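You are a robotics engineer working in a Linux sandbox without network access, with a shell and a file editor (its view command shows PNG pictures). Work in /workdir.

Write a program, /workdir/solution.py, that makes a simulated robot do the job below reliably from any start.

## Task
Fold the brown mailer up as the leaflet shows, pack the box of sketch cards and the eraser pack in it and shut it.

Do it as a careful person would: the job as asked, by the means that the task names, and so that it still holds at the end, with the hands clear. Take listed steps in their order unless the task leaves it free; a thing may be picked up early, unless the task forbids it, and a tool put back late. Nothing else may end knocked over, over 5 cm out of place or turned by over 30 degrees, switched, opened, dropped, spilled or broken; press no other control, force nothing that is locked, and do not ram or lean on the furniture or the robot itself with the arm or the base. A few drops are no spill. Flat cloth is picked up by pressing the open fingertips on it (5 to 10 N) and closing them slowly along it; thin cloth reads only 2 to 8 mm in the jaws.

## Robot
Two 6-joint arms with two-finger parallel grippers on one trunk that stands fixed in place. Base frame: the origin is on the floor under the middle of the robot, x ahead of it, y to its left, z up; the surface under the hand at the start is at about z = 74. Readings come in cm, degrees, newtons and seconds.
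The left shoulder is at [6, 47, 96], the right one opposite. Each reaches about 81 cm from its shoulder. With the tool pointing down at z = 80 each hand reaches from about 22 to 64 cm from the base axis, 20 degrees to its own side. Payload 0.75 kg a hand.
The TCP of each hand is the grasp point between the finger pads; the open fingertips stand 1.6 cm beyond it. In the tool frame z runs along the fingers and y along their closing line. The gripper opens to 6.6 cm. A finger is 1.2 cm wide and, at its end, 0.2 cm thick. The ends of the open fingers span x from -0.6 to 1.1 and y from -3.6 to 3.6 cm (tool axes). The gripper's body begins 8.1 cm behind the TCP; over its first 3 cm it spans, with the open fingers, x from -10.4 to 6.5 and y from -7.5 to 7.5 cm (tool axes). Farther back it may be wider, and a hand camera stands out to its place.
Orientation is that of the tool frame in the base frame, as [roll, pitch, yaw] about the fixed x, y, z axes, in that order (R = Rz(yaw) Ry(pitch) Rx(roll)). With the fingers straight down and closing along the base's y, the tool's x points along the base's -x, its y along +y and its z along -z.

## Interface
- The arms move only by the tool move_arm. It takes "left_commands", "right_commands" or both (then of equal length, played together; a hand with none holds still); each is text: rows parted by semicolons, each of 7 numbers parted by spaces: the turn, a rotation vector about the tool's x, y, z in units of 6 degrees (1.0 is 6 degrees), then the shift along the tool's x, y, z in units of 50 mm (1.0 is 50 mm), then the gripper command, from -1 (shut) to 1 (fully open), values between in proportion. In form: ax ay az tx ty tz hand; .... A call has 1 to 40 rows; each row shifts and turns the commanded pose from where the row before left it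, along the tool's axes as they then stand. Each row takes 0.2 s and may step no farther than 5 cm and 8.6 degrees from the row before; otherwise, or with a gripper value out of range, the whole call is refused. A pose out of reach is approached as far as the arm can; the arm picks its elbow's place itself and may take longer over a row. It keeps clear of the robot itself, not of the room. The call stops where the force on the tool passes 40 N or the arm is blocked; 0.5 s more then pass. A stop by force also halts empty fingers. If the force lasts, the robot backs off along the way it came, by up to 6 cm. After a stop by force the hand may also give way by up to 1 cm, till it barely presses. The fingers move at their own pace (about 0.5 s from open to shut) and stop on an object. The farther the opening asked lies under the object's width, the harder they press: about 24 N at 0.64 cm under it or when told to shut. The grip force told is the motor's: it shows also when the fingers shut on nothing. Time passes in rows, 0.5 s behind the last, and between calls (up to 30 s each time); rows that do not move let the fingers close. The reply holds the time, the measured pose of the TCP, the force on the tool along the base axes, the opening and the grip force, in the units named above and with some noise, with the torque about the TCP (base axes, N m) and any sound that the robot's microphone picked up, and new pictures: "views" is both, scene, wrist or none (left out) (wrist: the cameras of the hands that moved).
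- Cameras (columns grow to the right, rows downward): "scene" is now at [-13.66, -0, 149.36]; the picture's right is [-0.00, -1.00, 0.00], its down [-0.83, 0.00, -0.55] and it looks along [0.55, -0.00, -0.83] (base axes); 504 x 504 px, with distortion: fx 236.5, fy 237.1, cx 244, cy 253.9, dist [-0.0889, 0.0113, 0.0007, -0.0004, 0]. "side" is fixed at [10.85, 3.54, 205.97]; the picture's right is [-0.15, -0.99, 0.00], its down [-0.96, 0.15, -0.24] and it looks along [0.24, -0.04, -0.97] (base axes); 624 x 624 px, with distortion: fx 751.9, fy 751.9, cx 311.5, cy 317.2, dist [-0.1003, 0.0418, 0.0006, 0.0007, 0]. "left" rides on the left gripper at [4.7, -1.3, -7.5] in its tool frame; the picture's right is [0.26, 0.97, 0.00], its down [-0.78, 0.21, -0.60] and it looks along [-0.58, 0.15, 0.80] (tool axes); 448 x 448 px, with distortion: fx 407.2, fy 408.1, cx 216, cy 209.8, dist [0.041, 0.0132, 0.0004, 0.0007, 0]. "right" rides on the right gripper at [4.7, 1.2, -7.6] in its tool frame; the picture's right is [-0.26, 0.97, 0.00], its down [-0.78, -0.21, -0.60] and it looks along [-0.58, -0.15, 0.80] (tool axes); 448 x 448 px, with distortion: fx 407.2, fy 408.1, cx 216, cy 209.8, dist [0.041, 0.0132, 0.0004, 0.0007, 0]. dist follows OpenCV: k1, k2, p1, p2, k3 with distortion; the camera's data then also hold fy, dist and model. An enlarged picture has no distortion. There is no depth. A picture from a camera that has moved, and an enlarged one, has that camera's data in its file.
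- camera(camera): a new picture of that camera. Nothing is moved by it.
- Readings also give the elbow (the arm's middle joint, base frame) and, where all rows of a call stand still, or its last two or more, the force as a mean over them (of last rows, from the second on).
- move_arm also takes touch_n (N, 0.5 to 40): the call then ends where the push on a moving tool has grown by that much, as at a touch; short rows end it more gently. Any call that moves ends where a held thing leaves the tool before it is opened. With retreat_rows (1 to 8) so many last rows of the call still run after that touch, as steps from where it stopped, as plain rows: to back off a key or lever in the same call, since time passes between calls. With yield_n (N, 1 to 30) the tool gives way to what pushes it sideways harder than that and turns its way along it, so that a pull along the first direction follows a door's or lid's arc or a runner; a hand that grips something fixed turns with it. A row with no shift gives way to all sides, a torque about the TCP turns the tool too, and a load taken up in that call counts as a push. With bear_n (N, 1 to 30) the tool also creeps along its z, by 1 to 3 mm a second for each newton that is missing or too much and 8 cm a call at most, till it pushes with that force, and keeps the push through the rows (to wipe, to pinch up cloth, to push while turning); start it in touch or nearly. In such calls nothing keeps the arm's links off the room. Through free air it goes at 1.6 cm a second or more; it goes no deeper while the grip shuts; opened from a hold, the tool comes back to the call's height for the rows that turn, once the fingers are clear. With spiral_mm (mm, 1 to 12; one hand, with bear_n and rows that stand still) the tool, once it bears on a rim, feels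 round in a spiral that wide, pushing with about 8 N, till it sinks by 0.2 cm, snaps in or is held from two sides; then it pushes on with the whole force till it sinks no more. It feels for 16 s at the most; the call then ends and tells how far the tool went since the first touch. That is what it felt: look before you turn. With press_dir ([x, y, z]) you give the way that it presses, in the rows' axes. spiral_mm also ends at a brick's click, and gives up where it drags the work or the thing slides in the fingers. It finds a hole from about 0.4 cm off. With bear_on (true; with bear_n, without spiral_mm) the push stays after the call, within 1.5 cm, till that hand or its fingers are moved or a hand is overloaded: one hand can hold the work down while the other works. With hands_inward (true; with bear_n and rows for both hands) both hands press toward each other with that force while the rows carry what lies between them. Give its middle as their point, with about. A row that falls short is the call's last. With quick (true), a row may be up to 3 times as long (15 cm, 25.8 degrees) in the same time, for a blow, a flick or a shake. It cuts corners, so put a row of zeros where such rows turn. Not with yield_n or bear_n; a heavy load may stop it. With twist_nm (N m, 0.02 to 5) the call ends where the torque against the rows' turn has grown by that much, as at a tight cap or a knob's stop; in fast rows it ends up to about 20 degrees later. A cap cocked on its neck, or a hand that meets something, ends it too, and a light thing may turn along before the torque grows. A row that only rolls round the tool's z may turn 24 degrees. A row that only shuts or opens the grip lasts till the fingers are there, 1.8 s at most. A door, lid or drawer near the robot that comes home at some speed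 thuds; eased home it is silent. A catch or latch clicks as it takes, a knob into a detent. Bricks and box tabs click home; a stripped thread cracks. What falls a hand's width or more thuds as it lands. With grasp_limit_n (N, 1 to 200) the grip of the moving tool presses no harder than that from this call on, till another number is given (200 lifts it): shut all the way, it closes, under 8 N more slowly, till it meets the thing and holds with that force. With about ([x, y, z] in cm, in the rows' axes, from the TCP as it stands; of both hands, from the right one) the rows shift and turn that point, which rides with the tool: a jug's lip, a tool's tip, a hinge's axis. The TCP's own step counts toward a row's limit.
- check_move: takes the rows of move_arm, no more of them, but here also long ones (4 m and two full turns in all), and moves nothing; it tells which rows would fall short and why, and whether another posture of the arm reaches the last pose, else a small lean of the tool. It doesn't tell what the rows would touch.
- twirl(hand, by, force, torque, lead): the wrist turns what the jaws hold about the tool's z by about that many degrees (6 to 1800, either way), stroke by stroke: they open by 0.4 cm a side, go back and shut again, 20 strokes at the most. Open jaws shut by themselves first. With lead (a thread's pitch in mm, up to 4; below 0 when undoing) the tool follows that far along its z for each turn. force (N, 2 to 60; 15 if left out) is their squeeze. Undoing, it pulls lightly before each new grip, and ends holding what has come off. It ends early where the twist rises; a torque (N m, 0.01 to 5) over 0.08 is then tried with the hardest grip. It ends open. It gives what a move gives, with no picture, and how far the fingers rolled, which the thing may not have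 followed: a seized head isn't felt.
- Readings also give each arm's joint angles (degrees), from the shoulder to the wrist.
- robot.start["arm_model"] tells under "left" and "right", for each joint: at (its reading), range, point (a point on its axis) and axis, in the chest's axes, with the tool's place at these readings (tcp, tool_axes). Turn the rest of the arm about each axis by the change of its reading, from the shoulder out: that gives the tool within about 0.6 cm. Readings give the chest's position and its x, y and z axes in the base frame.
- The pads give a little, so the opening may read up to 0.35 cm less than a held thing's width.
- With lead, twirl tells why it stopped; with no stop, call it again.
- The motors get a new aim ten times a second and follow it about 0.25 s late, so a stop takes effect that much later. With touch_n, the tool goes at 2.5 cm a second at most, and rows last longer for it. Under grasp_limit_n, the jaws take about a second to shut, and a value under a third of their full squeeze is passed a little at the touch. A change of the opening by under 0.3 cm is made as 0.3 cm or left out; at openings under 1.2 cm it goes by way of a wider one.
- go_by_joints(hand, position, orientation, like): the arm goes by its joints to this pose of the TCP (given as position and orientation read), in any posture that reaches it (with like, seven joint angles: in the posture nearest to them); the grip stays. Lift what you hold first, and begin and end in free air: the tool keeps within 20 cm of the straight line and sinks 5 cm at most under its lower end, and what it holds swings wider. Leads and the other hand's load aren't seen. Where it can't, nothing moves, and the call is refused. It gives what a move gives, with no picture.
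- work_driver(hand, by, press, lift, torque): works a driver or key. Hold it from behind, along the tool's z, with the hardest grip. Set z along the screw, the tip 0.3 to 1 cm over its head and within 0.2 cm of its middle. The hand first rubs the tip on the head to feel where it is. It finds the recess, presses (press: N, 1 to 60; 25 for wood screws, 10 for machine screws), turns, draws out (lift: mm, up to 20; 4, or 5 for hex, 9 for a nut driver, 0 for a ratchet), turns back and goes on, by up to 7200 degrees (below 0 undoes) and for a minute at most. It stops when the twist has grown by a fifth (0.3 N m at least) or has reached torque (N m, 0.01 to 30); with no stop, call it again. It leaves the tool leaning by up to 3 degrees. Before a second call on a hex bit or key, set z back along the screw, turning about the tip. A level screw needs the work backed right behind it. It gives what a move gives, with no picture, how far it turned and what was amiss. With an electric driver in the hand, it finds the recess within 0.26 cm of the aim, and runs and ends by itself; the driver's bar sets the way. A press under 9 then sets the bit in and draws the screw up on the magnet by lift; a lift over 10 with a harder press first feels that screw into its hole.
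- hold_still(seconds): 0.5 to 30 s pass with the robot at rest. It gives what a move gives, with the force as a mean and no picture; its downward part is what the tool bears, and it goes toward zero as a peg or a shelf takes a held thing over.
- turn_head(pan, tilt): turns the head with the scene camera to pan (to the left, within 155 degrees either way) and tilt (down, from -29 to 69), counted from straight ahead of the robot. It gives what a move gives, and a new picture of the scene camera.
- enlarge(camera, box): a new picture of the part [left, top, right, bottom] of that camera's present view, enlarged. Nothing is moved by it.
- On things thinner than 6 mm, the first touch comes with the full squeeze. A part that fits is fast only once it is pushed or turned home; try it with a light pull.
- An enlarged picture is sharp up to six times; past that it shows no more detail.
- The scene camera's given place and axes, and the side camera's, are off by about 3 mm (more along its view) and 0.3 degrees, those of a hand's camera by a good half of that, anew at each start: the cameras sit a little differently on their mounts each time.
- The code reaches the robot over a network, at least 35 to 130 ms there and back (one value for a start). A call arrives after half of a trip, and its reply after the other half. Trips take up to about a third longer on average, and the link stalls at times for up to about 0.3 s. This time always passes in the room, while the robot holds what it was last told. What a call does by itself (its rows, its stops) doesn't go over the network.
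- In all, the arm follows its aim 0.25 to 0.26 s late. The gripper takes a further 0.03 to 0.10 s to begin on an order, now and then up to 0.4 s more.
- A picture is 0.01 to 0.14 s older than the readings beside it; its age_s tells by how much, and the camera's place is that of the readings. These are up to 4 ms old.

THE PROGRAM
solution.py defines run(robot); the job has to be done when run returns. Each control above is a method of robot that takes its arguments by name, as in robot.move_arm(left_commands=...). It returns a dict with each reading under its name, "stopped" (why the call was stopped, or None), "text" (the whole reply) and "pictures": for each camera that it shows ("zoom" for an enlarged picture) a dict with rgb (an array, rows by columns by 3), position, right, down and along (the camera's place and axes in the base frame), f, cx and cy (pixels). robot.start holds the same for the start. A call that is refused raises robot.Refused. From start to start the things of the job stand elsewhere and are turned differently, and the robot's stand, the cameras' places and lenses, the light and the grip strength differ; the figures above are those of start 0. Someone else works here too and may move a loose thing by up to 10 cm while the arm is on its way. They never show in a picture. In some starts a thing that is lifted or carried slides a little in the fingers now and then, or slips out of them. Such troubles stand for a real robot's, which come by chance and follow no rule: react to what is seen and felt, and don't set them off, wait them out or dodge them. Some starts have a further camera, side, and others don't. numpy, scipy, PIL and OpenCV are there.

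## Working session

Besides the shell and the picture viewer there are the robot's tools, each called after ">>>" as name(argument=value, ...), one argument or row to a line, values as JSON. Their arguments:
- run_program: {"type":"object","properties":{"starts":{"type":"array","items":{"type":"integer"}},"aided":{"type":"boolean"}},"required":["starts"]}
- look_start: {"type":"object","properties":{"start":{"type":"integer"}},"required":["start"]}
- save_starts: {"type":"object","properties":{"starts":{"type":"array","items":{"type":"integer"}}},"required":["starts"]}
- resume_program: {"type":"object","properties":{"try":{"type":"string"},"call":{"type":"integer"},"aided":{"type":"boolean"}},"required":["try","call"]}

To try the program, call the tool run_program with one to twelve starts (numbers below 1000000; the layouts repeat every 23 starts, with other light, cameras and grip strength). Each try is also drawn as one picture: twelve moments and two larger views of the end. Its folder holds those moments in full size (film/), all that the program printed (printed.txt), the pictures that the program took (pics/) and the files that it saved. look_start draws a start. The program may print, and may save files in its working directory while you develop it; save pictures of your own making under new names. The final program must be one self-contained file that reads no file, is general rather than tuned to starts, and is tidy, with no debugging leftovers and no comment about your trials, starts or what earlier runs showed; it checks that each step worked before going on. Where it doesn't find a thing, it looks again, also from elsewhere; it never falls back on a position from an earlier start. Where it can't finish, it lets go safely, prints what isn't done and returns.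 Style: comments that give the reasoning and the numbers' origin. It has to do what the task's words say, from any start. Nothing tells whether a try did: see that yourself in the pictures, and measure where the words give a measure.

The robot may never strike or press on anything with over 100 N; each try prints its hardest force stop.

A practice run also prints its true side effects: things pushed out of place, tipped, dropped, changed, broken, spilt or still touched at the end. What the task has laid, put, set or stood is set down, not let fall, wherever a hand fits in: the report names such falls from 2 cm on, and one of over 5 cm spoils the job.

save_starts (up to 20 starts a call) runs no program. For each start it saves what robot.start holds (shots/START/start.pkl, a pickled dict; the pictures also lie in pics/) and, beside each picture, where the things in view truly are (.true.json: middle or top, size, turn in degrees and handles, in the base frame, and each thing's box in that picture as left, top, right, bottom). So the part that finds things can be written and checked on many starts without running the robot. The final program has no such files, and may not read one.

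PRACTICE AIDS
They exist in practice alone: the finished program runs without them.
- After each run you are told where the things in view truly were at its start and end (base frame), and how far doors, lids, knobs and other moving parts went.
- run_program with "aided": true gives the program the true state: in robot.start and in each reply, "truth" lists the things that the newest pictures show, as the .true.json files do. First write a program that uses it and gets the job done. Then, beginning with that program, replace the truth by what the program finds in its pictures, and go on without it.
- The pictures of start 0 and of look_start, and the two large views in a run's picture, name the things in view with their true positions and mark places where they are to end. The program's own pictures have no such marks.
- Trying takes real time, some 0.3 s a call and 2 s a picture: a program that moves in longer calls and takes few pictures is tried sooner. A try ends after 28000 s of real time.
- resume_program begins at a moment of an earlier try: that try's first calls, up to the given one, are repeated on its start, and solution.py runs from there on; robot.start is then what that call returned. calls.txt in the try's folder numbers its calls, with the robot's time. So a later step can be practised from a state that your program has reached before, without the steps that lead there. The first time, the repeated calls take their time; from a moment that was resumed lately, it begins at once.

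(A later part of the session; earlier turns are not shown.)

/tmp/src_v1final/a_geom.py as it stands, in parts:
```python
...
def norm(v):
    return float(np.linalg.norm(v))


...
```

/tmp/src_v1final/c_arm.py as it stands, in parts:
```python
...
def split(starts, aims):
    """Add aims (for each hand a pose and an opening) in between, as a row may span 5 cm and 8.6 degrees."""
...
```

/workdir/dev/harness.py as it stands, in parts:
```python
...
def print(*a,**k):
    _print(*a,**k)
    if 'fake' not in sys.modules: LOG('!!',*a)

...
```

```bash
cd /workdir; cat src/f_sight.py; cat src/e_setup.py
```

```text
# ---------------------------------------------------------------------------
# Looking at the room, the mailer and the things to be packed
# ---------------------------------------------------------------------------

class Item:
    """A thing to be packed.

    side is the hand that takes it. tint and brightness, against the table's, tell it from the grey
    robot and the dark blue cup. waits is where it is set aside (x, y, yaw), clear of the hands' ways
    and handy for packing; goes is its place in the tray (u, v).
    """

    def __init__(self, name, size, side, tint, brightness, waits, goes):
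        self.name, self.size, self.side = name, np.array(size), side
        self.tint, self.brightness = tint, brightness
        self.waits, self.goes = waits, goes
        self.pose, self.on_edge = None, False
        self.missed_at = None           # where a hand's camera last failed to see it

    def colour(self, view, palette):
        """1 where the view has the thing's tint, -1 where not."""
        return palette.tinted(view, self.tint, 0.62 * norm(self.tint))

    def shape(self, on_edge):
        return self.size[[0, 2, 1]] if on_edge else self.size


def make_items():
    """They lie side by side in the tray, a finger's room apart, leaving 2.5 cm for each wing and 2 for the flap."""
    return (Item("the box of sketch cards", (9.2, 5.6, 1.8), RIGHT, GREY, 1.05, (50, -38, -25), (1.0, -2.4)),
            Item("the eraser pack", (5.6, 4.0, 1.8), LEFT, BLUE, 0.68, (27.5, 33, 80), (0.35, 3.4)))


# The creases that are fitted together; each group's first one carries the others.
GROUPS = ([[name] + [(name + " ear", s) for s in SIDES] for name in ("back", "front")]
          + [[("outer", s), ("inner", s)] for s in SIDES] + [["lid", "tuck"] + [("wing", s) for s in SIDES]])


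class Sight(Setup):
    """Keeps the model true to the pictures."""

    def survey(self):
        """Measure where the table begins, and where the easel to the left and the leaflet behind the work stand."""
        view, palette = self.overview(), self.palettes[HEAD]
        blank = cv2.dilate(view.covered(outlines_of(frames_of(self.M, {}))).astype(np.uint8), np.ones((5, 5))) > 0
        wood = (palette.card(view) > 0) & ~blank
        # The easel and the leaflet's drawings are brown too, and are not to be taken for the mailer later.
        self.backdrop = view, cv2.dilate(wood.astype(np.uint8), np.ones((4, 4)))

        def least(values, where, out_of_the_way):
            return float(values[where].min()) if where.any() else out_of_the_way

        easel = cv2.morphologyEx(from_above(view, wood), cv2.MORPH_OPEN, np.ones((5, 5))) > 0.5
        easel &= (GRID_X > 30) & (GRID_X < 57) & (GRID_Y > 15)
        self.easel_y = least(GRID_Y, easel, 70.0)
        self.easel_x = least(GRID_X, easel & (GRID_Y < self.easel_y + 8), 85.0)
        white = from_above(view, (palette.tinted(view, GREY) > 0) & (view.bright > 1.2 * palette.bright))
        white = (white * (GRID_Y < self.easel_y)).sum(1) * GRID > 20        # wider than the things to be packed
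        self.leaflet_x = least(GRID_X[:, 0], white & (GRID_X[:, 0] > 55), 85.0)
        green = from_above(view, (palette.tinted(view) > 0) & (view.bright > 0.6 * palette.bright))
        self.table_x = least(GRID_X[:, 0], (green * (GRID_Y > 15)).sum(1) * GRID > 12, 0.0)

    def room(self, P):
        """How far the nearest of some points keeps from the easel, the things beside it and the leaflet.

        Each is taken as a box of its size, counted from the easel's near right corner.
        """
        x, y, z = (P - [self.easel_x, self.easel_y, TABLE]).T
        return min(np.maximum.reduce([-x, x - 13, -y, z - 4.5]).min(),          # the easel's foot
                   np.maximum.reduce([7.5 - x, x - 12, -y, z - 16.5]).min(),    # its board
                   np.maximum.reduce([-13 - x, 9 - y, z - 6.5]).min(),          # the cup before it
                   np.maximum(22 - y, z - 7).min(),                             # what lies farther left
                   (self.leaflet_x + 0.3 * z - P[:, 0]).min())                  # the leaflet leans back

    def card_evidence(self, M, angles, margin=3.5):
        view, palette = self.zoom(np.vstack(outlines_of(frames_of(M, angles))), margin), self.palettes[HEAD]
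        return Evidence(view, palette.card(view), palette.clear(view) & ~view.borrowed(*self.backdrop), M[:3, 3])

    def misfit(self, evidence, M, angles):
        """The area of card that shows beside the model, and of table that shows within it, by over 4 mm."""
        view, palette = evidence.view, self.palettes[HEAD]
        covered = view.covered(outlines_of(frames_of(M, angles))).astype(np.uint8)
        slack = np.ones((2 * round(0.4 * evidence.scale) + 1,) * 2)
        wrong = (cv2.dilate(covered, slack) == 0) & (palette.card(view) > 0) \
            | (cv2.erode(covered, slack) > 0) & (palette.tinted(view) > 0)
        return (wrong & evidence.known).sum() / evidence.scale ** 2

    def stand_aside(self, by):
        """Move the hands outward (or inward) from their parking places, as they may hide something."""
        self.park()
        self.arms.move({s: shifted(self.parked(s), [2, s * by, 5]) for s in SIDES})

    def look(self, creases=()):
        """Measure the mailer's pose and angles anew.

        Where the model does not fit to within half an ear's area, look wider, doubt all creases,
        and at last look with the hands elsewhere.
        """
        M, angles = self.M, self.angles
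        for aside in (0, 10):
            if aside:
                self.stand_aside(aside)
            for margin, groups in ((3.5, [creases]), (3.5, [creases]), (16, GROUPS), (3.5, GROUPS)):
                evidence, before = self.card_evidence(M, angles, margin), M
                for group in groups:
                    M, angles = fit_mailer(evidence, M, angles, group)
                if margin < 5 and norm(M[:3, 3] - before[:3, 3]) < 2.5 and self.misfit(evidence, M, angles) < 15:
                    self.M, self.angles = M, angles
                    return
        raise Trouble("the mailer is not in a shape that is recognised")

    def follow(self):
        """Measure the mailer's pose alone, in the midst of a step that may have shifted it by a centimetre or two."""
        self.M, _ = fit_mailer(self.card_evidence(self.M, self.angles), self.M, self.angles, ())

    def expect_unmoved(self):
        """Someone may have moved the mailer while the hands were on their way, unless one of them holds it down."""
        if not any(hand.push.any() for hand in self.arms.hands.values()):
            M, gain = fit_pose(self.card_evidence(self.M, self.angles), self.M, self.angles)
            if gain > 10 and (norm(M[:3, 3] - self.M[:3, 3]) > 0.7 or abs(yaw_of(inv(self.M) @ M)) > 3.5):
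                raise Trouble("the mailer has been moved")

    def in_tray(self, A):
        u, v, _ = (inv(self.M) @ A)[:3, 3]
        return self.angles["front"] > 60 and abs(u) < HALF_U and abs(v) < HALF_V

    def search_views(self, side):
        """Ever other views of the table, with their cameras: the head's, then a hand's, which sees behind the lid."""
        yield HEAD, self.overview()
        for aside in (10, -9):
            self.stand_aside(aside)
            yield HEAD, self.overview()
        for s in (side, -side):
            for x, y, spin in ((32, 27, 0), (42, 24, -60)):
                way = self.arms[s].swing(pose([x, s * y, TABLE + 30], aim(s, 5, 0, spin)))
                yield s, self.hand_view(s, self.arms.move({s: way}, free=True, views="wrist"))
            self.park()

    def find(self, item):
        """Note where a thing lies: roughly by its colour in a map of the table, then finely by its edges."""
        for tries, (camera, view) in enumerate(self.search_views(item.side)):
            palette = self.palettes[camera]
            seen = (item.colour(view, palette) > 0) & (view.bright > item.brightness * palette.bright)
            seen = from_above(view, seen, TABLE + item.size[2])
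            seen *= (GRID_X > PLATE_X + 3) & (GRID_X < self.leaflet_x - 1.5)
            seen *= (GRID_Y < self.easel_y - 1) | (GRID_X < self.easel_x)
            A, score = seek(seen, [(CORNERS * item.size)[FACES[-1], :2]], range(0, 180, 15))
            # In full view a thing scores 0.6 to 0.9. The tray's walls may hide half of it; a hand can make way.
            if score > (0.25 if tries or self.in_tray(A) else 0.55):
                break
        else:
            raise Trouble("%s was not found" % item.name)
        if camera == HEAD:
            view = self.zoom(A[:3, 3], 12)
        known = palette.clear(view)
        if self.in_tray(A):
            A = shifted(A, CARD * Z)
            known &= ~view.covered([outlines_of(frames_of(self.M, self.angles))[NAMES.index("front")]])
        evidence = Evidence(view, item.colour(view, palette), known, A[:3, 3])
        fits = [(*fit_box(evidence, moved(A, [0, 0, yaw]), item.shape(on_edge)), on_edge)
                for on_edge in (False, True) for yaw in (0, 60, 120)]
        item.pose, _, item.on_edge = max(fits, key=lambda fit: fit[1] - 4 * fit[2])     # in doubt, it lies flat
        if tries:
            self.park()

    def close_look(self, item):
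        """A thing's pose as the hand above it sees it: the open fingers clear the box of cards by only 5 mm."""
        view, palette = self.hand_view(item.side), self.palettes[item.side]
        evidence = Evidence(view, item.colour(view, palette), palette.clear(view), item.pose[:3, 3])
        A, score = fit_box(evidence, item.pose, item.shape(item.on_edge))
        if score > 0.4 * item.shape(item.on_edge)[:2].prod() and norm(A[:3, 3] - item.pose[:3, 3]) < 2 \
                and abs(yaw_of(inv(item.pose) @ A)) < 15:
            return A
        if item.missed_at is not None and norm(item.missed_at - item.pose[:3, 3]) < 0.7:
            return item.pose            # the scene camera has found it there again: a wall hides it from the hand
        item.missed_at = item.pose[:3, 3]
        raise Trouble("%s is not where it was seen" % item.name)


# ---------------------------------------------------------------------------
# Getting about, and calibrating on the flat blank
# ---------------------------------------------------------------------------

HEAD = 0                # stands for the scene camera, as a side does for a hand's camera
ENOUGH_EDGE = 80        # points on the blank's edge that make a view worth using: some 28 cm of it


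class Setup:
    """What is known of the robot and the mailer, and the motions that all steps share."""

    def __init__(self, robot):
        self.robot = robot
        self.arms = Arms(robot)
        self.M = None                   # the mailer's pose
        self.angles = {name: 0.0 for name in PANELS if name != "floor"}     # its creases' angles
        self.latched = set()            # the sides whose walls were felt to be home
        self.head_fix = np.eye(4)       # the scene camera's true pose in the frame of its given one
        self.palettes = {}              # by camera

    def place(self, side, u, v, w, R):
        """A hand pose in the mailer's frame; v counts toward the given side."""
        return self.M @ pose([u, side * v, w], R)

    def along(self, side, u, v, w):
        """A vector in the mailer's frame; v counts toward the given side."""
        return self.M[:3, :3] @ [u, side * v, w]

    def parked(self, side):
        """Here a hand hides nothing of the work from the scene camera."""
        return pose([32, side * 27, 104], aim(side, 10, 0, -60))

    def park(self, *sides):
        self.arms.move({s: self.arms[s].swing(self.parked(s)) for s in sides or SIDES})

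    def leave(self, ways, **options):
        """Go by some waypoints to the parking places, without turning the hands further."""
        self.arms.move({s: way + [pose(self.parked(s)[:3, 3], way[-1][:3, :3])] for s, way in ways.items()}, **options)

    def come(self, ways, opening):
        """Turn each hand at its parking place, then go through its waypoints, which lie in free air."""
        self.arms.settle(*ways)
        turns = {s: self.arms[s].swing(pose(self.parked(s)[:3, 3], ways[s][0][:3, :3])) for s in ways}
        count = max(map(len, turns.values()))
        self.arms.move({s: turns[s] + turns[s][-1:] * (count - len(turns[s])) + ways[s] for s in ways},
                       grip={s: opening for s in ways}, free=True)
        self.expect_at(*ways)
        self.expect_unmoved()

    def expect_at(self, *sides, within=1.0):
        """In free air a hand ends within 4 mm of its goal; one that is much farther off has met something."""
        for s in sides:
            if norm(self.arms[s].lag) > within:
                raise Trouble("the %s hand did not get where it was meant to" % NAME[s])

    def pinch(self, *sides):
        """Shut the fingers on a panel."""
        self.arms.move({}, grip={s: 0 for s in sides}, rest=2)
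        self.expect_card(*sides)

    def expect_card(self, *sides):
        """The board reads a little thinner than it is, or thicker while it lies askew; empty fingers read 0."""
        if not all(0.1 < self.arms[s].width < 1.0 for s in sides):
            raise Trouble("a hand has no hold of the board")

    def hold(self, side, T, opening=0.0, force=14):
        """Hold the mailer down with the fingertips at T; the friction of 14 N outweighs what folding takes."""
        self.come({side: [shifted(T, 9 * Z), shifted(T, 1.2 * Z)]}, opening)
        self.arms.move({side: [T, T]}, push={side: [0 * Z, -force * Z]}, speed=0.6)
        self.expect_at(side)

    def hold_rim(self, side, u, v):
        """Hold the box down on a side wall; the fingers come in from outside, past the wing."""
        T = self.place(side, u, v, RIM_TOP, aim(side, 20, -3, 90))
        self.come({side: [shifted(T, self.along(side, 0, 4, 6)), shifted(T, self.along(side, 0, 1, 1))]}, 0)
        self.arms.move({side: [shifted(T, 0.6 * Z), T, T]}, push={side: [0 * Z, 0 * Z, -15 * Z]}, speed=0.5)
        self.expect_at(side)

    def unhold(self, side):
        T = self.arms[side].goal
        self.leave({side: [T, shifted(T, 1.2 * Z), shifted(T, 8 * Z - 3 * T[:3, 2])]}, push={side: 0 * Z})

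    def withdraw(self):
        """After a mishap: stop pushing, let go, back out and park; a hand that holds the mailer down goes last."""
        if self.arms.carrying:
            with contextlib.suppress(Trouble):
                self.lower_load()
        for s in sorted(SIDES, key=lambda s: norm(self.arms[s].push)):
            hand = self.arms[s]
            if norm(hand.now[:3, 3] - self.parked(s)[:3, 3]) < 3:
                continue
            T, loose = hand.now, min(OPEN, hand.width + 1)
            out = T @ pose(-6 * Z)
            up = shifted(out, max(0, TABLE + 20 - out[2, 3]) * Z)       # over the open lid
            for way, grip in (([T, T], [hand.opening, loose]), (out, loose), (up, loose)):
                with contextlib.suppress(Trouble):
                    self.arms.move({s: way}, grip={s: grip}, push={s: 0 * Z}, speed=1.2, grasp_limit_n=200)
            with contextlib.suppress(Trouble):
                self.leave({s: [hand.goal]})
        self.park()
        self.arms.settle(*SIDES)

    def lower_load(self):
        """Lower a carried thing till it rests on something, unless it has left the fingers."""
        hand, self.arms.carrying = self.arms[self.arms.carrying], None
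        while hand.width > 3 and hand.lag[2] > -0.5 and hand.goal[2, 3] > TABLE + 0.7:
            self.arms.move({hand.side: shifted(hand.goal, -0.6 * Z)}, rest=1)

    def zoom(self, points, margin):
        """An enlarged scene picture of some points, with a margin in cm round them."""
        px = self.head.project(np.reshape(points, (-1, 3)))
        low, high = px.min(0), px.max(0)
        half = (high - low).max() / 2 + margin * self.head.f[0] / 92        # the work is some 92 cm from the camera
        half = np.clip(half, self.head.size / 12, self.head.size / 2)       # more than six times shows no more
        x, y = np.clip((low + high) / 2, half, self.head.size - half)
        box = [int(round(n)) for n in (x - half, y - half, x + half, y + half)]
        view = View(self.robot.enlarge(camera="scene", box=box)["pictures"]["zoom"])
        view.pose = view.given @ self.head_fix
        return view

    def overview(self):
        """A picture of all the table that the hands can reach."""
        return self.zoom([47, 0, TABLE], 56)

    def hand_view(self, side, reply=None):
        """The picture of a hand's camera from a reply, or a new one, with the camera's true pose."""
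        hand = self.arms[side]
        reply = reply or self.robot.camera(camera=hand.name)
        view = View(reply["pictures"][hand.name])
        view.q, view.on_hand = hand.q_read, inv(hand.reading) @ view.given
        view.pose = hand.now @ view.on_hand @ hand.mount
        return view

    def find_blank(self):
        """Clear the view and seek the flat blank's outline; where it is not seen, turn the head and look wider."""
        self.arms.move({s: shifted(self.arms[s].now, max(0, TABLE + 26 - self.arms[s].now[2, 3]) * Z) for s in SIDES},
                       grip={s: OPEN for s in SIDES})
        self.park()
        self.arms.settle(*SIDES)
        for tilt, margin in ((54, 42), (62, 56), (44, 56)):
            self.head = View(self.robot.turn_head(pan=0, tilt=tilt)["pictures"]["scene"])
            view = self.zoom([42, 0, TABLE], margin)
            card = from_above(view, Palette(view).card(view))
            self.M, score = seek(card, [outline for _, outline in OUTLINES], range(-90, 91, 3))
            if score > 0.6:
                return
        raise Trouble("the flat mailer was not found")

    def measure_blank(self):
        """Refine the flat blank's pose in a scene picture; returns the view and the edges found in it."""
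        view = self.zoom(apply(self.M, [7, 0, 0]), 25)
        P, px, n = blank_edges(view, self.M, slide=15)
        if len(P) > ENOUGH_EDGE:
            fit = least_squares(lambda x: ((view.project(apply(moved(self.M, x), P)) - px) * n).sum(1), np.zeros(3),
                                loss="cauchy")
            self.M = moved(self.M, fit.x)
        return view, (P, px, n)

    def hand_shots(self, side):
        """Views of the blank, with its edges in them, from six postures that differ as much as the work's will."""
        shots = []
        for u, v, height, out, back, spin in (
                (2, 9, 21, 8, -5, 25), (4, 6, 15, 32, -12, -25), (1, 5, 22, 5, 0, -55),
                (0, 6, 12, 15, -22, -95), (-2, 8, 17, 20, 8, -140), (2, 9, 14, 5, 20, -100)):
            R = aim(side, out, back, spin)
            look = R @ [-0.58, 0, 0.8]          # the camera's axis; it sits 4.7 beside and 9.1 behind the fingertips
            target = self.M[:3, 3] + [u, side * v, 0]
            target[1] = side * max(side * target[1], 3)
            tip = target + look * (height + 8) / look[2] - R @ [4.7, 0, -9.1]
            tip[:2] = np.clip(tip[0], 26, 44), side * np.clip(side * tip[1], 0, 20)     # short of the easel
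            view = self.hand_view(side, self.arms.move({side: pose(tip, R)}, free=True, views="wrist"))
            edges = blank_edges(view, self.M, slide=70)         # a hand may truly stand 10 degrees off its reading
            if len(edges[0]) > ENOUGH_EDGE:
                shots.append((view, edges))
        self.park(side)
        return shots

    def calibrate(self):
        """Find the arms' joint offsets and the cameras' true poses from their views of the flat blank.

        The readings alone put the fingertips up to 2 cm off; after this, hands and cameras agree to about 2 mm.
        """
        for _ in range(3):
            self.find_blank()
            self.measure_blank()
            before, shots = self.M, {s: self.hand_shots(s) for s in SIDES}
            view, edges = self.measure_blank()
            shots[HEAD] = [(view, edges)]
            unmoved = len(edges[0]) > ENOUGH_EDGE and norm(self.M - before) < 0.2
            if unmoved and min(len(shots[s]) for s in SIDES) >= 3:
                break
        else:
            raise Trouble("the cameras got no steady view of the flat mailer")
        # The unknowns: the blank's pose, the scene camera's, and for each arm six offsets and its camera's pose.
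        part = {HEAD: slice(3, 9), LEFT: slice(9, 21), RIGHT: slice(21, 33)}
        # How far off each unknown is likely to be: the cameras as specified, the wrist's joints by some degrees.
        spread = np.r_[.3, .3, .6, .3, .3, .3, np.tile([1, .3, .3, 3, 3, 3, .15, .15, .4, .2, .2, .2], 2)]

        def misses(x):
            out = [x[3:] / spread]
            for s, views in shots.items():
                y = x[part[s]]
                for view, (P, px, n) in views:
                    camera = view.given if s == HEAD else self.arms[s].forward(view.q + y[:6]) @ view.on_hand
                    seen = view.pixels(apply(inv(camera @ nudge(y[-6:])) @ moved(self.M, x), P[::2]))
                    out.append(0.3 * ((seen - px[::2]) * n[::2]).sum(1))        # neighbours share their errors
            return np.concatenate(out)

        x = least_squares(misses, least_squares(misses, np.zeros(33), max_nfev=12).x, loss="soft_l1", max_nfev=12).x
        self.M, self.head_fix = moved(self.M, x), nudge(x[part[HEAD]])
        for s in SIDES:
            self.arms[s].offsets, self.arms[s].mount = x[part[s]][:6], nudge(x[part[s]][6:])
        self.palettes = {s: Palette(max(views, key=lambda shot: len(shot[1][0]))[0]) for s, views in shots.items()}
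```

```bash
cd /workdir; for s in 41 44; do echo == $s; grep -n -B12 -A4 "Looking again, as the left" runs/098_start$s/printed.txt | cut -c1-260; done; echo == 142; grep -n -B8 -A4 "Looking again, as the left" runs/098_start142/printed.txt | cut -c1-260; echo == 45; grep -n -B8 -A4 "Looking again, as the right" runs/098_start45/printed.txt | cut -c1-260
```

```text
== 41
1:Looking again, as the left hand did not get where it was meant to.
2-all done, t=1020
== 44
1-Looking again, as the box of sketch cards is not where it was seen.
2-Looking again, as the box of sketch cards is not where it was seen.
3:Looking again, as the left hand did not get where it was meant to.
4-all done, t=1046
== 142
1:Looking again, as the left hand did not get where it was meant to.
2-all done, t=991
== 45
1:Looking again, as the right hand did not get where it was meant to.
2-all done, t=985
```

```bash
cd /workdir; ls runs/098_start41; for s in 41 44; do echo == $s; grep -n -B8 -A3 "!! Looking again, as the left" runs/098_start$s/log.txt | cut -c1-240; done; echo == 142; grep -n -B6 -A3 "!! Looking again, as the left" runs/098_start142/log.txt | cut -c1-240; echo == 45; grep -n -B6 -A3 "!! Looking again, as the right" runs/098_start45/log.txt | cut -c1-240
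```

```text
calls.txt
data2.pkl
film
film.png
log.txt
pics
printed.txt
solution.py
state_s0.pkl
state_s1.pkl
state_s10.pkl
state_s11.pkl
state_s2.pkl
state_s3.pkl
state_s4.pkl
state_s5.pkl
state_s6.pkl
state_s7.pkl
state_s8.pkl
state_s9.pkl
== 41
207-  #218 latch_side:1592<roll_side | l -2.6 9.2 1.2 lag 0.2 -0.2 0.1 F 4 -7 -2 o1.58
208-  #219 latch_side:1593<roll_side | l -2.6 9.2 1.1 lag 0.2 -0.3 0.2 F 4 -5 -2 o3.00
209-  #220 leave:927<latch_side | l -7.5 35.8 30.4 lag 0.4 -0.2 -0.4 F 2 -2 1 o3.00
210-  #221 leave:927<unhold | r -7.7 -18.6 30.1 lag 0.5 0.3 -0.1 F -1 0 -3 o0.00
211-LOOK #222 t633 (39.15 -8.37 0.2) err (-0.04 -0.06 -0.0) tilt 0 misfit [0.6] tuck=2 Oul=88 Inl=95 Wgl=1 Wgr=2
212-saved s7 call 222 t 632.6
213-==== stage 8
214-  #226 come:934<lift_side | l -6.5 2.8 5.6 lag 0.6 -0.3 0.7 F 0 -2 2 o3.60 | r -3.3 -20.5 3.7 lag 0.1 -0.0 -0.2 F -3 -0 2 o3.53
215:!! Looking again, as the left hand did not get where it was meant to.
216-  #227 withdraw:986<lock_side | l -6.9 3.2 4.8 lag 0.3 -0.4 0.7 F 1 -2 1 o4.58
217-  #228 withdraw:986<lock_side | l -6.7 4.1 10.6 lag 0.3 -0.3 0.9 F -1 -1 -2 o4.58
218-  #229 withdraw:986<lock_side | l -6.5 4.1 19.0 lag 0.1 -0.3 1.0 F -2 3 -2 o4.58
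== 44
232-  #245 latch_side:1592<roll_side | l -2.9 9.3 0.9 lag 0.5 -0.4 0.4 F 3 -8 -2 o1.60
233-  #246 latch_side:1593<roll_side | l -2.8 9.2 0.9 lag 0.4 -0.2 0.4 F 3 -4 -0 o2.98
234-  #247 leave:927<latch_side | l -6.4 35.5 30.3 lag 0.4 -0.1 -0.3 F 3 -3 0 o2.98
235-  #248 leave:927<unhold | r -7.4 -18.5 30.5 lag 0.4 0.0 -0.5 F 0 0 -2 o0.00
236-LOOK #249 t667 (38.93 -8.04 0.7) err (-0.08 -0.01 0.3) tilt 0 misfit [0.0] Oul=89 Inl=95
237-saved s7 call 249 t 666.9
238-==== stage 8
239-  #253 come:934<lift_side | l -6.6 2.9 5.1 lag 0.7 -0.4 1.2 F 1 -0 2 o3.58 | r -2.9 -20.5 3.7 lag -0.3 0.0 -0.1 F -3 0 3 o3.44
240:!! Looking again, as the left hand did not get where it was meant to.
241-  #254 withdraw:986<lock_side | l -7.2 3.5 4.0 lag 0.6 -0.5 1.1 F -2 3 1 o4.58
242-  #255 withdraw:986<lock_side | l -6.8 4.1 9.8 lag 0.4 -0.2 1.2 F -0 -0 -2 o4.58
243-  #256 withdraw:986<lock_side | l -6.6 4.0 18.5 lag 0.2 -0.1 1.5 F -0 1 -2 o4.58
== 142
38-LOOK #36 t68 (35.90 -5.21 -30.1) err (0.00 -0.00 -0.0) tilt 0 misfit [0.4] 
39-FIND the box of sketch cards (49.75 -43.46 154.8) in M (31.15 -26.16 -175.1)  true (49.95 -43.64 154.7) tilt 0
40-saved s1 call 38 t 67.5
41-==== stage 2
42-FIND the eraser pack (63.24 12.54 115.2) in M (14.77 29.05 145.3)  true (63.50 12.72 114.7) tilt 0
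43-  #41 come:934<slide | l 10.2 27.4 3.8 lag 0.6 -0.2 0.8 F -6 1 1 o0.00
44:!! Looking again, as the left hand did not get where it was meant to.
45-  #42 withdraw:986<clear_away | l 10.1 27.4 3.7 lag 0.1 -0.0 0.2 F -2 1 1 o1.01
46-  #43 withdraw:986<clear_away | l 6.9 25.9 8.5 lag -0.1 -0.0 0.1 F 6 -1 -2 o1.01
47-  #44 withdraw:986<clear_away | l 6.7 25.7 20.0 lag 0.0 0.1 -0.0 F -0 0 -3 o1.01
== 45
292-  #308 bend_flap:1845<shut | r 3.7 -6.1 18.0 lag 0.3 0.1 0.2 F -1 1 -0 o0.18
293-  #309 bend_flap:1846<shut | r 4.0 -6.4 18.1 lag 0.0 0.4 0.2 F 1 0 -3 o2.99
294-  #310 leave:927<bend_flap | r -7.7 -21.7 30.1 lag 0.2 0.2 -0.1 F 4 1 0 o2.99
295-  #311 leave:927<unhold | l -8.4 32.8 30.4 lag 0.3 -0.2 -0.4 F 3 -2 2 o0.00
296-LOOK #312 t838 (39.71 -5.61 -0.6) err (-0.22 -0.03 -0.0) tilt 0 misfit [0.1] lid=1 tuck=57 Wgl=1 Rmr=88/80 Inr=90/99 Wgr=0
297-  #314 come:934<wings_in | l 5.5 13.7 15.9 lag 0.2 -0.0 0.2 F -5 4 -0 o3.51 | r 4.9 -14.0 15.5 lag 0.7 0.4 0.7 F -3 -1 1 o3.59
298:!! Looking again, as the right hand did not get where it was meant to.
299-  #315 withdraw:986<shut | l 5.5 13.7 15.9 lag -0.0 0.0 0.1 F 2 -1 1 o4.50
300-  #316 withdraw:986<shut | l 5.6 17.6 20.9 lag -0.3 -0.4 -0.2 F 5 -4 -1 o4.50
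301-  #317 withdraw:986<shut | l 5.6 17.6 20.9 lag -0.3 -0.4 -0.2 F 5 -3 -1 o4.50
```

```bash
cd /workdir; sed -n 239,285p runs/098_start44/log.txt | cut -c1-200; echo; for s in 41 43 45 139 142 35; do echo == $s; grep -n "come:934<lift_side" runs/098_start$s/log.txt | cut -c1-200; done
```

```text
  #253 come:934<lift_side | l -6.6 2.9 5.1 lag 0.7 -0.4 1.2 F 1 -0 2 o3.58 | r -2.9 -20.5 3.7 lag -0.3 0.0 -0.1 F -3 0 3 o3.44
!! Looking again, as the left hand did not get where it was meant to.
  #254 withdraw:986<lock_side | l -7.2 3.5 4.0 lag 0.6 -0.5 1.1 F -2 3 1 o4.58
  #255 withdraw:986<lock_side | l -6.8 4.1 9.8 lag 0.4 -0.2 1.2 F -0 -0 -2 o4.58
  #256 withdraw:986<lock_side | l -6.6 4.0 18.5 lag 0.2 -0.1 1.5 F -0 1 -2 o4.58
  #257 leave:927<withdraw | l -6.6 35.1 29.9 lag 0.1 0.1 0.1 F 2 -2 1 o4.58
  #258 withdraw:986<lock_side | r -2.5 -20.5 3.8 lag -0.3 -0.0 -0.1 F -3 0 3 o4.44
  #259 withdraw:986<lock_side | r -2.5 -24.5 8.2 lag -0.2 -0.1 -0.1 F 0 0 -3 o4.44
  #260 withdraw:986<lock_side | r -2.5 -24.6 20.1 lag -0.2 0.0 -0.1 F -1 1 -3 o4.44
  #261 leave:927<withdraw | r -7.1 -18.8 30.2 lag -0.0 -0.0 -0.2 F -0 0 -2 o4.44
  #262 park:923<withdraw | l -6.7 35.2 29.9 lag 0.2 -0.0 0.1 F 3 -1 1 o4.58 | r -7.1 -19.0 30.0 lag -0.1 0.1 0.0 F -2 -2 -2 o4.44
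LOOK #263 t706 (38.86 -8.08 1.0) err (-0.15 -0.04 0.6) tilt 0 misfit [0.0] Our=0 Inr=2
  #265 come:934<lift_side | l -6.2 2.8 5.5 lag 0.4 -0.3 0.8 F 0 -1 2 o3.48 | r -3.0 -20.5 3.6 lag -0.2 0.0 -0.1 F -3 0 2 o3.44
  #267 lift_side:1514<lock_side | l -6.2 2.7 2.4 lag 0.3 -0.2 0.4 F 1 -1 2 o3.48 | r -3.0 -20.5 1.6 lag -0.2 0.0 -0.0 F -2 0 3 o3.44
  #268 pinch:947<lift_side | l -6.2 2.8 2.3 lag 0.3 -0.3 0.5 F -1 3 4 o0.18
  #269 lift_side:1516<lock_side | l -6.2 2.9 3.3 lag 0.3 -0.4 1.0 F 4 -7 -2 o0.18
  #270 lift_side:1517<lock_side | r -2.9 -17.9 1.6 lag -0.3 -0.0 -0.0 F -4 -1 2 o3.44
  #271 lift_side:1518<lock_side | l -6.0 2.7 2.3 lag 0.1 -0.2 0.5 F -1 1 11 o0.18 | r -2.8 -16.9 4.5 lag -0.4 0.1 -0.1 F 0 -0 -4 o3.46
  #272 lift_side:1519<lock_side | r -3.0 -8.8 9.1 lag -0.2 0.3 0.1 F -2 -3 1 o3.46
  #273 lift_side:1520<lock_side | r -3.0 -19.0 9.6 lag -0.2 -0.1 -0.1 F 3 1 -3 o3.44
  #274 lift_side:1521<lock_side | l -5.9 2.7 1.8 lag 0.1 -0.2 1.0 F 2 -4 0 o3.56
  #275 leave:927<lift_side | l -6.4 35.4 30.0 lag 0.1 -0.2 -0.0 F 3 -3 1 o3.56 | r -7.1 -19.0 30.1 lag -0.0 0.2 -0.1 F 1 -1 -3 o3.44
LOOK #276 t738 (38.57 -8.01 1.0) err (-0.12 -0.01 -0.3) tilt 0 misfit [0.0] Our=39 Inr=0
  #277 come:934<hold | l -2.0 3.6 0.8 lag 0.3 -0.4 0.7 F 1 0 2 o0.00
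  #279 hold:958<hold_floor | l -1.8 3.2 0.5 lag 0.1 0.0 -0.3 F -3 5 26 o0.00
  #280 come:934<roll_side | r -2.8 -22.4 4.5 lag -0.3 -0.0 -0.1 F -3 -1 2 o1.28
  #281 roll_side:1570<lock_side | r -4.3 -10.4 8.5 lag -0.2 0.4 0.1 F -3 -4 2 o6.60
  #282 roll_side:1570<lock_side | r -3.4 -7.9 4.7 lag -0.3 0.2 -0.1 F -2 -2 4 o6.32
  #283 roll_side:1570<lock_side | r -2.5 -7.6 2.7 lag 0.1 0.3 0.5 F -1 -3 4 o4.48
   keys ['stopped', 'text', 't', "right joints allow a turn about the tool's z of", 'chest position', 'chest axes', 'head pan, tilt', 'heard', 'truth', 'pictures']
   >> heard: click, click
  #284 roll_side:1570<lock_side | r -2.6 -8.6 1.4 lag 0.2 0.1 0.1 F 0 0 16 o2.36
  #285 latch_side:1582<roll_side | r -2.6 -8.6 1.5 lag 0.2 -0.4 -0.2 F -5 -3 5 o2.34
  #286 latch_side:1585<roll_side | r -2.4 -9.2 1.5 lag 0.0 0.3 -0.2 F -5 -8 11 o0.84
  #287 latch_side:1586<roll_side | r -2.5 -9.2 1.5 lag 0.1 0.2 -0.2 F -0 0 3 o0.86
  #288 latch_side:1591<roll_side | r -2.4 -9.3 1.4 lag 0.0 0.3 -0.1 F -6 -7 14 o0.88
  #289 latch_side:1592<roll_side | r -2.4 -9.1 1.0 lag 0.0 0.2 0.3 F 3 4 -2 o1.60
  #290 latch_side:1593<roll_side | r -2.5 -9.1 1.0 lag 0.1 0.1 0.3 F 3 3 -3 o2.98
  #291 leave:927<latch_side | r -6.8 -18.9 29.9 lag -0.1 0.0 0.1 F -1 0 -2 o2.98
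  #292 leave:927<unhold | l -6.0 35.3 30.5 lag 0.0 -0.1 -0.5 F 3 -1 2 o0.00
LOOK #293 t784 (38.71 -8.19 1.0) err (-0.15 0.01 -0.0) tilt 0 misfit [0.0] Our=89 Inr=94/100
saved s8 call 293 t 783.6
==== stage 9
FIND the box of sketch cards (49.33 -43.35 -25.2) in M (10.03 -35.33 -26.1)  true (49.48 -43.63 154.3) tilt 0
  #297 come:934<drag | l -2.5 9.4 6.4 lag 0.0 -0.1 0.2 F -2 4 2 o0.00 | r -2.5 -9.5 6.3 lag -0.0 0.1 0.3 F -3 -2 2 o0.00
   keys ['stopped', 'text', 't', "left joints allow a turn about the tool's z of", "right joints allow a turn about the tool's z of", 'chest position', 'chest axes', 'head pan, tilt', 'heard', 'truth'
   >> heard: click, click

== 41
183:  #192 come:934<lift_side | l -3.1 20.5 3.7 lag -0.1 -0.0 -0.2 F -2 2 2 o3.48 | r -5.8 -2.7 6.1 lag -0.3 0.2 0.2 F 1 0 3 o3.53
214:  #226 come:934<lift_side | l -6.5 2.8 5.6 lag 0.6 -0.3 0.7 F 0 -2 2 o3.60 | r -3.3 -20.5 3.7 lag 0.1 -0.0 -0.2 F -3 -0 2 o3.53
226:  #238 come:934<lift_side | l -6.1 2.9 5.7 lag 0.2 -0.4 0.6 F 1 0 1 o3.38 | r -3.2 -20.6 3.6 lag -0.0 0.1 -0.1 F -2 0 3 o3.53
== 43
183:  #192 come:934<lift_side | l -3.0 20.5 3.6 lag -0.2 0.0 -0.0 F -2 2 3 o3.49 | r -5.8 -2.5 6.3 lag -0.3 0.0 0.0 F -0 1 2 o3.55
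214:  #222 come:934<lift_side | l -6.0 2.5 6.1 lag 0.1 0.0 0.2 F -0 -0 2 o3.62 | r -2.8 -20.4 3.6 lag -0.4 -0.1 -0.0 F -2 0 2 o3.53
== 45
183:  #192 come:934<lift_side | l -3.2 20.5 3.9 lag -0.0 0.0 -0.4 F -3 2 2 o3.54 | r -6.0 -2.7 6.0 lag -0.1 0.2 0.3 F 0 -1 1 o3.48
212:  #222 come:934<lift_side | l -5.8 3.0 5.9 lag -0.2 -0.5 0.4 F 1 -1 2 o3.59 | r -3.0 -20.5 3.7 lag -0.2 0.0 -0.1 F -3 0 2 o3.48
== 139
185:  #193 come:934<lift_side | l -3.0 20.6 3.8 lag -0.2 -0.1 -0.3 F -2 2 2 o3.45 | r -6.3 -2.7 6.1 lag 0.2 0.2 0.2 F -0 0 1 o3.45
216:  #223 come:934<lift_side | l -6.3 2.7 5.7 lag 0.5 -0.2 0.6 F 1 -2 1 o3.60 | r -3.0 -20.3 3.7 lag -0.2 -0.2 -0.2 F -2 0 2 o3.45
== 142
194:  #201 come:934<lift_side | l -3.1 20.5 3.7 lag -0.1 0.0 -0.1 F -2 3 3 o3.53 | r -6.0 -2.6 6.2 lag -0.0 0.1 0.1 F 1 1 1 o3.50
225:  #231 come:934<lift_side | l -5.8 2.6 6.1 lag -0.0 -0.1 0.2 F 1 -0 2 o3.60 | r -3.1 -20.5 3.8 lag -0.1 -0.0 -0.2 F -2 0 2 o3.50
== 35
177:  #184 come:934<lift_side | l -3.0 20.2 3.6 lag -0.2 0.3 -0.1 F -3 1 2 o3.53 | r -6.2 -2.7 6.1 lag 0.1 0.2 0.2 F 1 -0 2 o3.50
208:  #214 come:934<lift_side | l -6.0 2.7 5.9 lag 0.1 -0.2 0.4 F 1 -0 2 o3.60 | r -3.0 -20.3 3.7 lag -0.2 -0.2 -0.2 F -2 -2 2 o3.56
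```

```bash
cd /workdir; python3 - <<'E'
import re,glob
import numpy as np, collections
D=collections.defaultdict(list)
for f in sorted(glob.glob('runs/09[0-9]_start*/log.txt')):
    for l in open(f):
        m=re.match(r'\s*#\d+ come:\d+<(\w+) (.*)',l)
        if not m: continue
        for h in re.finditer(r'\| ([lr]) \S+ \S+ \S+ lag (\S+) (\S+) (\S+)',m.group(2)):
            v=np.array([float(x) for x in h.groups()[1:]])
            D[m.group(1),h.group(1)].append((np.linalg.norm(v),f.split('/')[1]))
for k,v in sorted(D.items()):
    a=np.array([x[0] for x in v])
    print(k,len(a),'med %.2f p90 %.2f max %.2f'%(np.median(a),np.percentile(a,90),a.max()), [ (round(x[0],2),x[1]) for x in sorted(v)[::-1][:3]])
E
```

```text
('bend_flap', 'r') 15 med 0.30 p90 0.50 max 0.52 [(np.float64(0.52), '098_start142'), (np.float64(0.51), '098_start44'), (np.float64(0.49), '098_start139')]
('drag', 'l') 46 med 0.22 p90 0.46 max 0.75 [(np.float64(0.75), '098_start41'), (np.float64(0.73), '098_start139'), (np.float64(0.61), '098_start45')]
('drag', 'r') 46 med 0.22 p90 0.37 max 0.58 [(np.float64(0.58), '098_start45'), (np.float64(0.47), '098_start142'), (np.float64(0.44), '098_start43')]
('drag2', 'l') 29 med 0.35 p90 0.52 max 0.71 [(np.float64(0.71), '090_start96'), (np.float64(0.62), '091_start96'), (np.float64(0.55), '090_start96')]
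('drag2', 'r') 29 med 0.24 p90 0.41 max 0.44 [(np.float64(0.44), '090_start96'), (np.float64(0.42), '090_start96'), (np.float64(0.41), '091_start96')]
('fold_ear', 'l') 30 med 0.30 p90 0.44 max 0.54 [(np.float64(0.54), '092_start100'), (np.float64(0.47), '092_start97'), (np.float64(0.46), '092_start94')]
('fold_ear', 'r') 30 med 0.30 p90 0.43 max 0.60 [(np.float64(0.6), '098_start44'), (np.float64(0.55), '092_start94'), (np.float64(0.51), '092_start94')]
('hold', 'l') 90 med 0.32 p90 0.58 max 0.88 [(np.float64(0.88), '098_start41'), (np.float64(0.86), '098_start44'), (np.float64(0.73), '098_start139')]
('hold', 'r') 30 med 0.32 p90 0.71 max 0.81 [(np.float64(0.81), '098_start35'), (np.float64(0.73), '092_start97'), (np.float64(0.72), '092_start97')]
('hold_rim', 'l') 30 med 0.22 p90 0.43 max 0.97 [(np.float64(0.97), '098_start43'), (np.float64(0.51), '098_start142'), (np.float64(0.46), '098_start35')]
('lift_side', 'l') 32 med 0.37 p90 0.81 max 1.45 [(np.float64(1.45), '098_start44'), (np.float64(0.97), '098_start41'), (np.float64(0.94), '098_start44')]
('lift_side', 'r') 32 med 0.32 p90 0.50 max 0.66 [(np.float64(0.66), '092_start103'), (np.float64(0.62), '092_start101'), (np.float64(0.52), '092_start103')]
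('pick', 'l') 31 med 0.22 p90 0.37 max 0.46 [(np.float64(0.46), '092_start97'), (np.float64(0.45), '098_start45'), (np.float64(0.37), '098_start41')]
('pick', 'r') 31 med 0.22 p90 0.41 max 0.66 [(np.float64(0.66), '092_start101'), (np.float64(0.58), '098_start35'), (np.float64(0.46), '098_start139')]
('pry_ear', 'r') 30 med 0.14 p90 0.37 max 0.55 [(np.float64(0.55), '098_start45'), (np.float64(0.46), '098_start45'), (np.float64(0.37), '092_start103')]
('raise_wall', 'r') 30 med 0.28 p90 0.50 max 0.58 [(np.float64(0.58), '098_start45'), (np.float64(0.58), '098_start139'), (np.float64(0.51), '098_start43')]
('roll_side', 'l') 15 med 0.28 p90 0.49 max 0.55 [(np.float64(0.55), '092_start101'), (np.float64(0.51), '098_start44'), (np.float64(0.47), '092_start100')]
('roll_side', 'r') 15 med 0.32 p90 0.37 max 0.47 [(np.float64(0.47), '092_start101'), (np.float64(0.37), '098_start35'), (np.float64(0.37), '092_start116')]
('set_wall', 'l') 30 med 0.41 p90 0.54 max 0.73 [(np.float64(0.73), '092_start101'), (np.float64(0.59), '092_start97'), (np.float64(0.59), '092_start97')]
('set_wall', 'r') 30 med 0.22 p90 0.36 max 0.44 [(np.float64(0.44), '092_start103'), (np.float64(0.41), '092_start97'), (np.float64(0.36), '092_start116')]
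('slide', 'l') 6 med 0.52 p90 1.01 max 1.02 [(np.float64(1.02), '098_start142'), (np.float64(1.0), '092_start119'), (np.float64(0.57), '092_start119')]
('slide', 'r') 3 med 0.22 p90 0.33 max 0.36 [(np.float64(0.36), '098_start44'), (np.float64(0.22), '098_start44'), (np.float64(0.1), '098_start44')]
('tuck_in', 'r') 15 med 0.36 p90 0.44 max 0.66 [(np.float64(0.66), '098_start45'), (np.float64(0.45), '092_start103'), (np.float64(0.42), '092_start100')]
('wings_in', 'l') 16 med 0.22 p90 0.39 max 0.41 [(np.float64(0.41), '098_start44'), (np.float64(0.41), '092_start95'), (np.float64(0.37), '092_start94')]
('wings_in', 'r') 16 med 0.52 p90 0.72 max 1.07 [(np.float64(1.07), '098_start45'), (np.float64(0.73), '098_start43'), (np.float64(0.71), '098_start139')]
```

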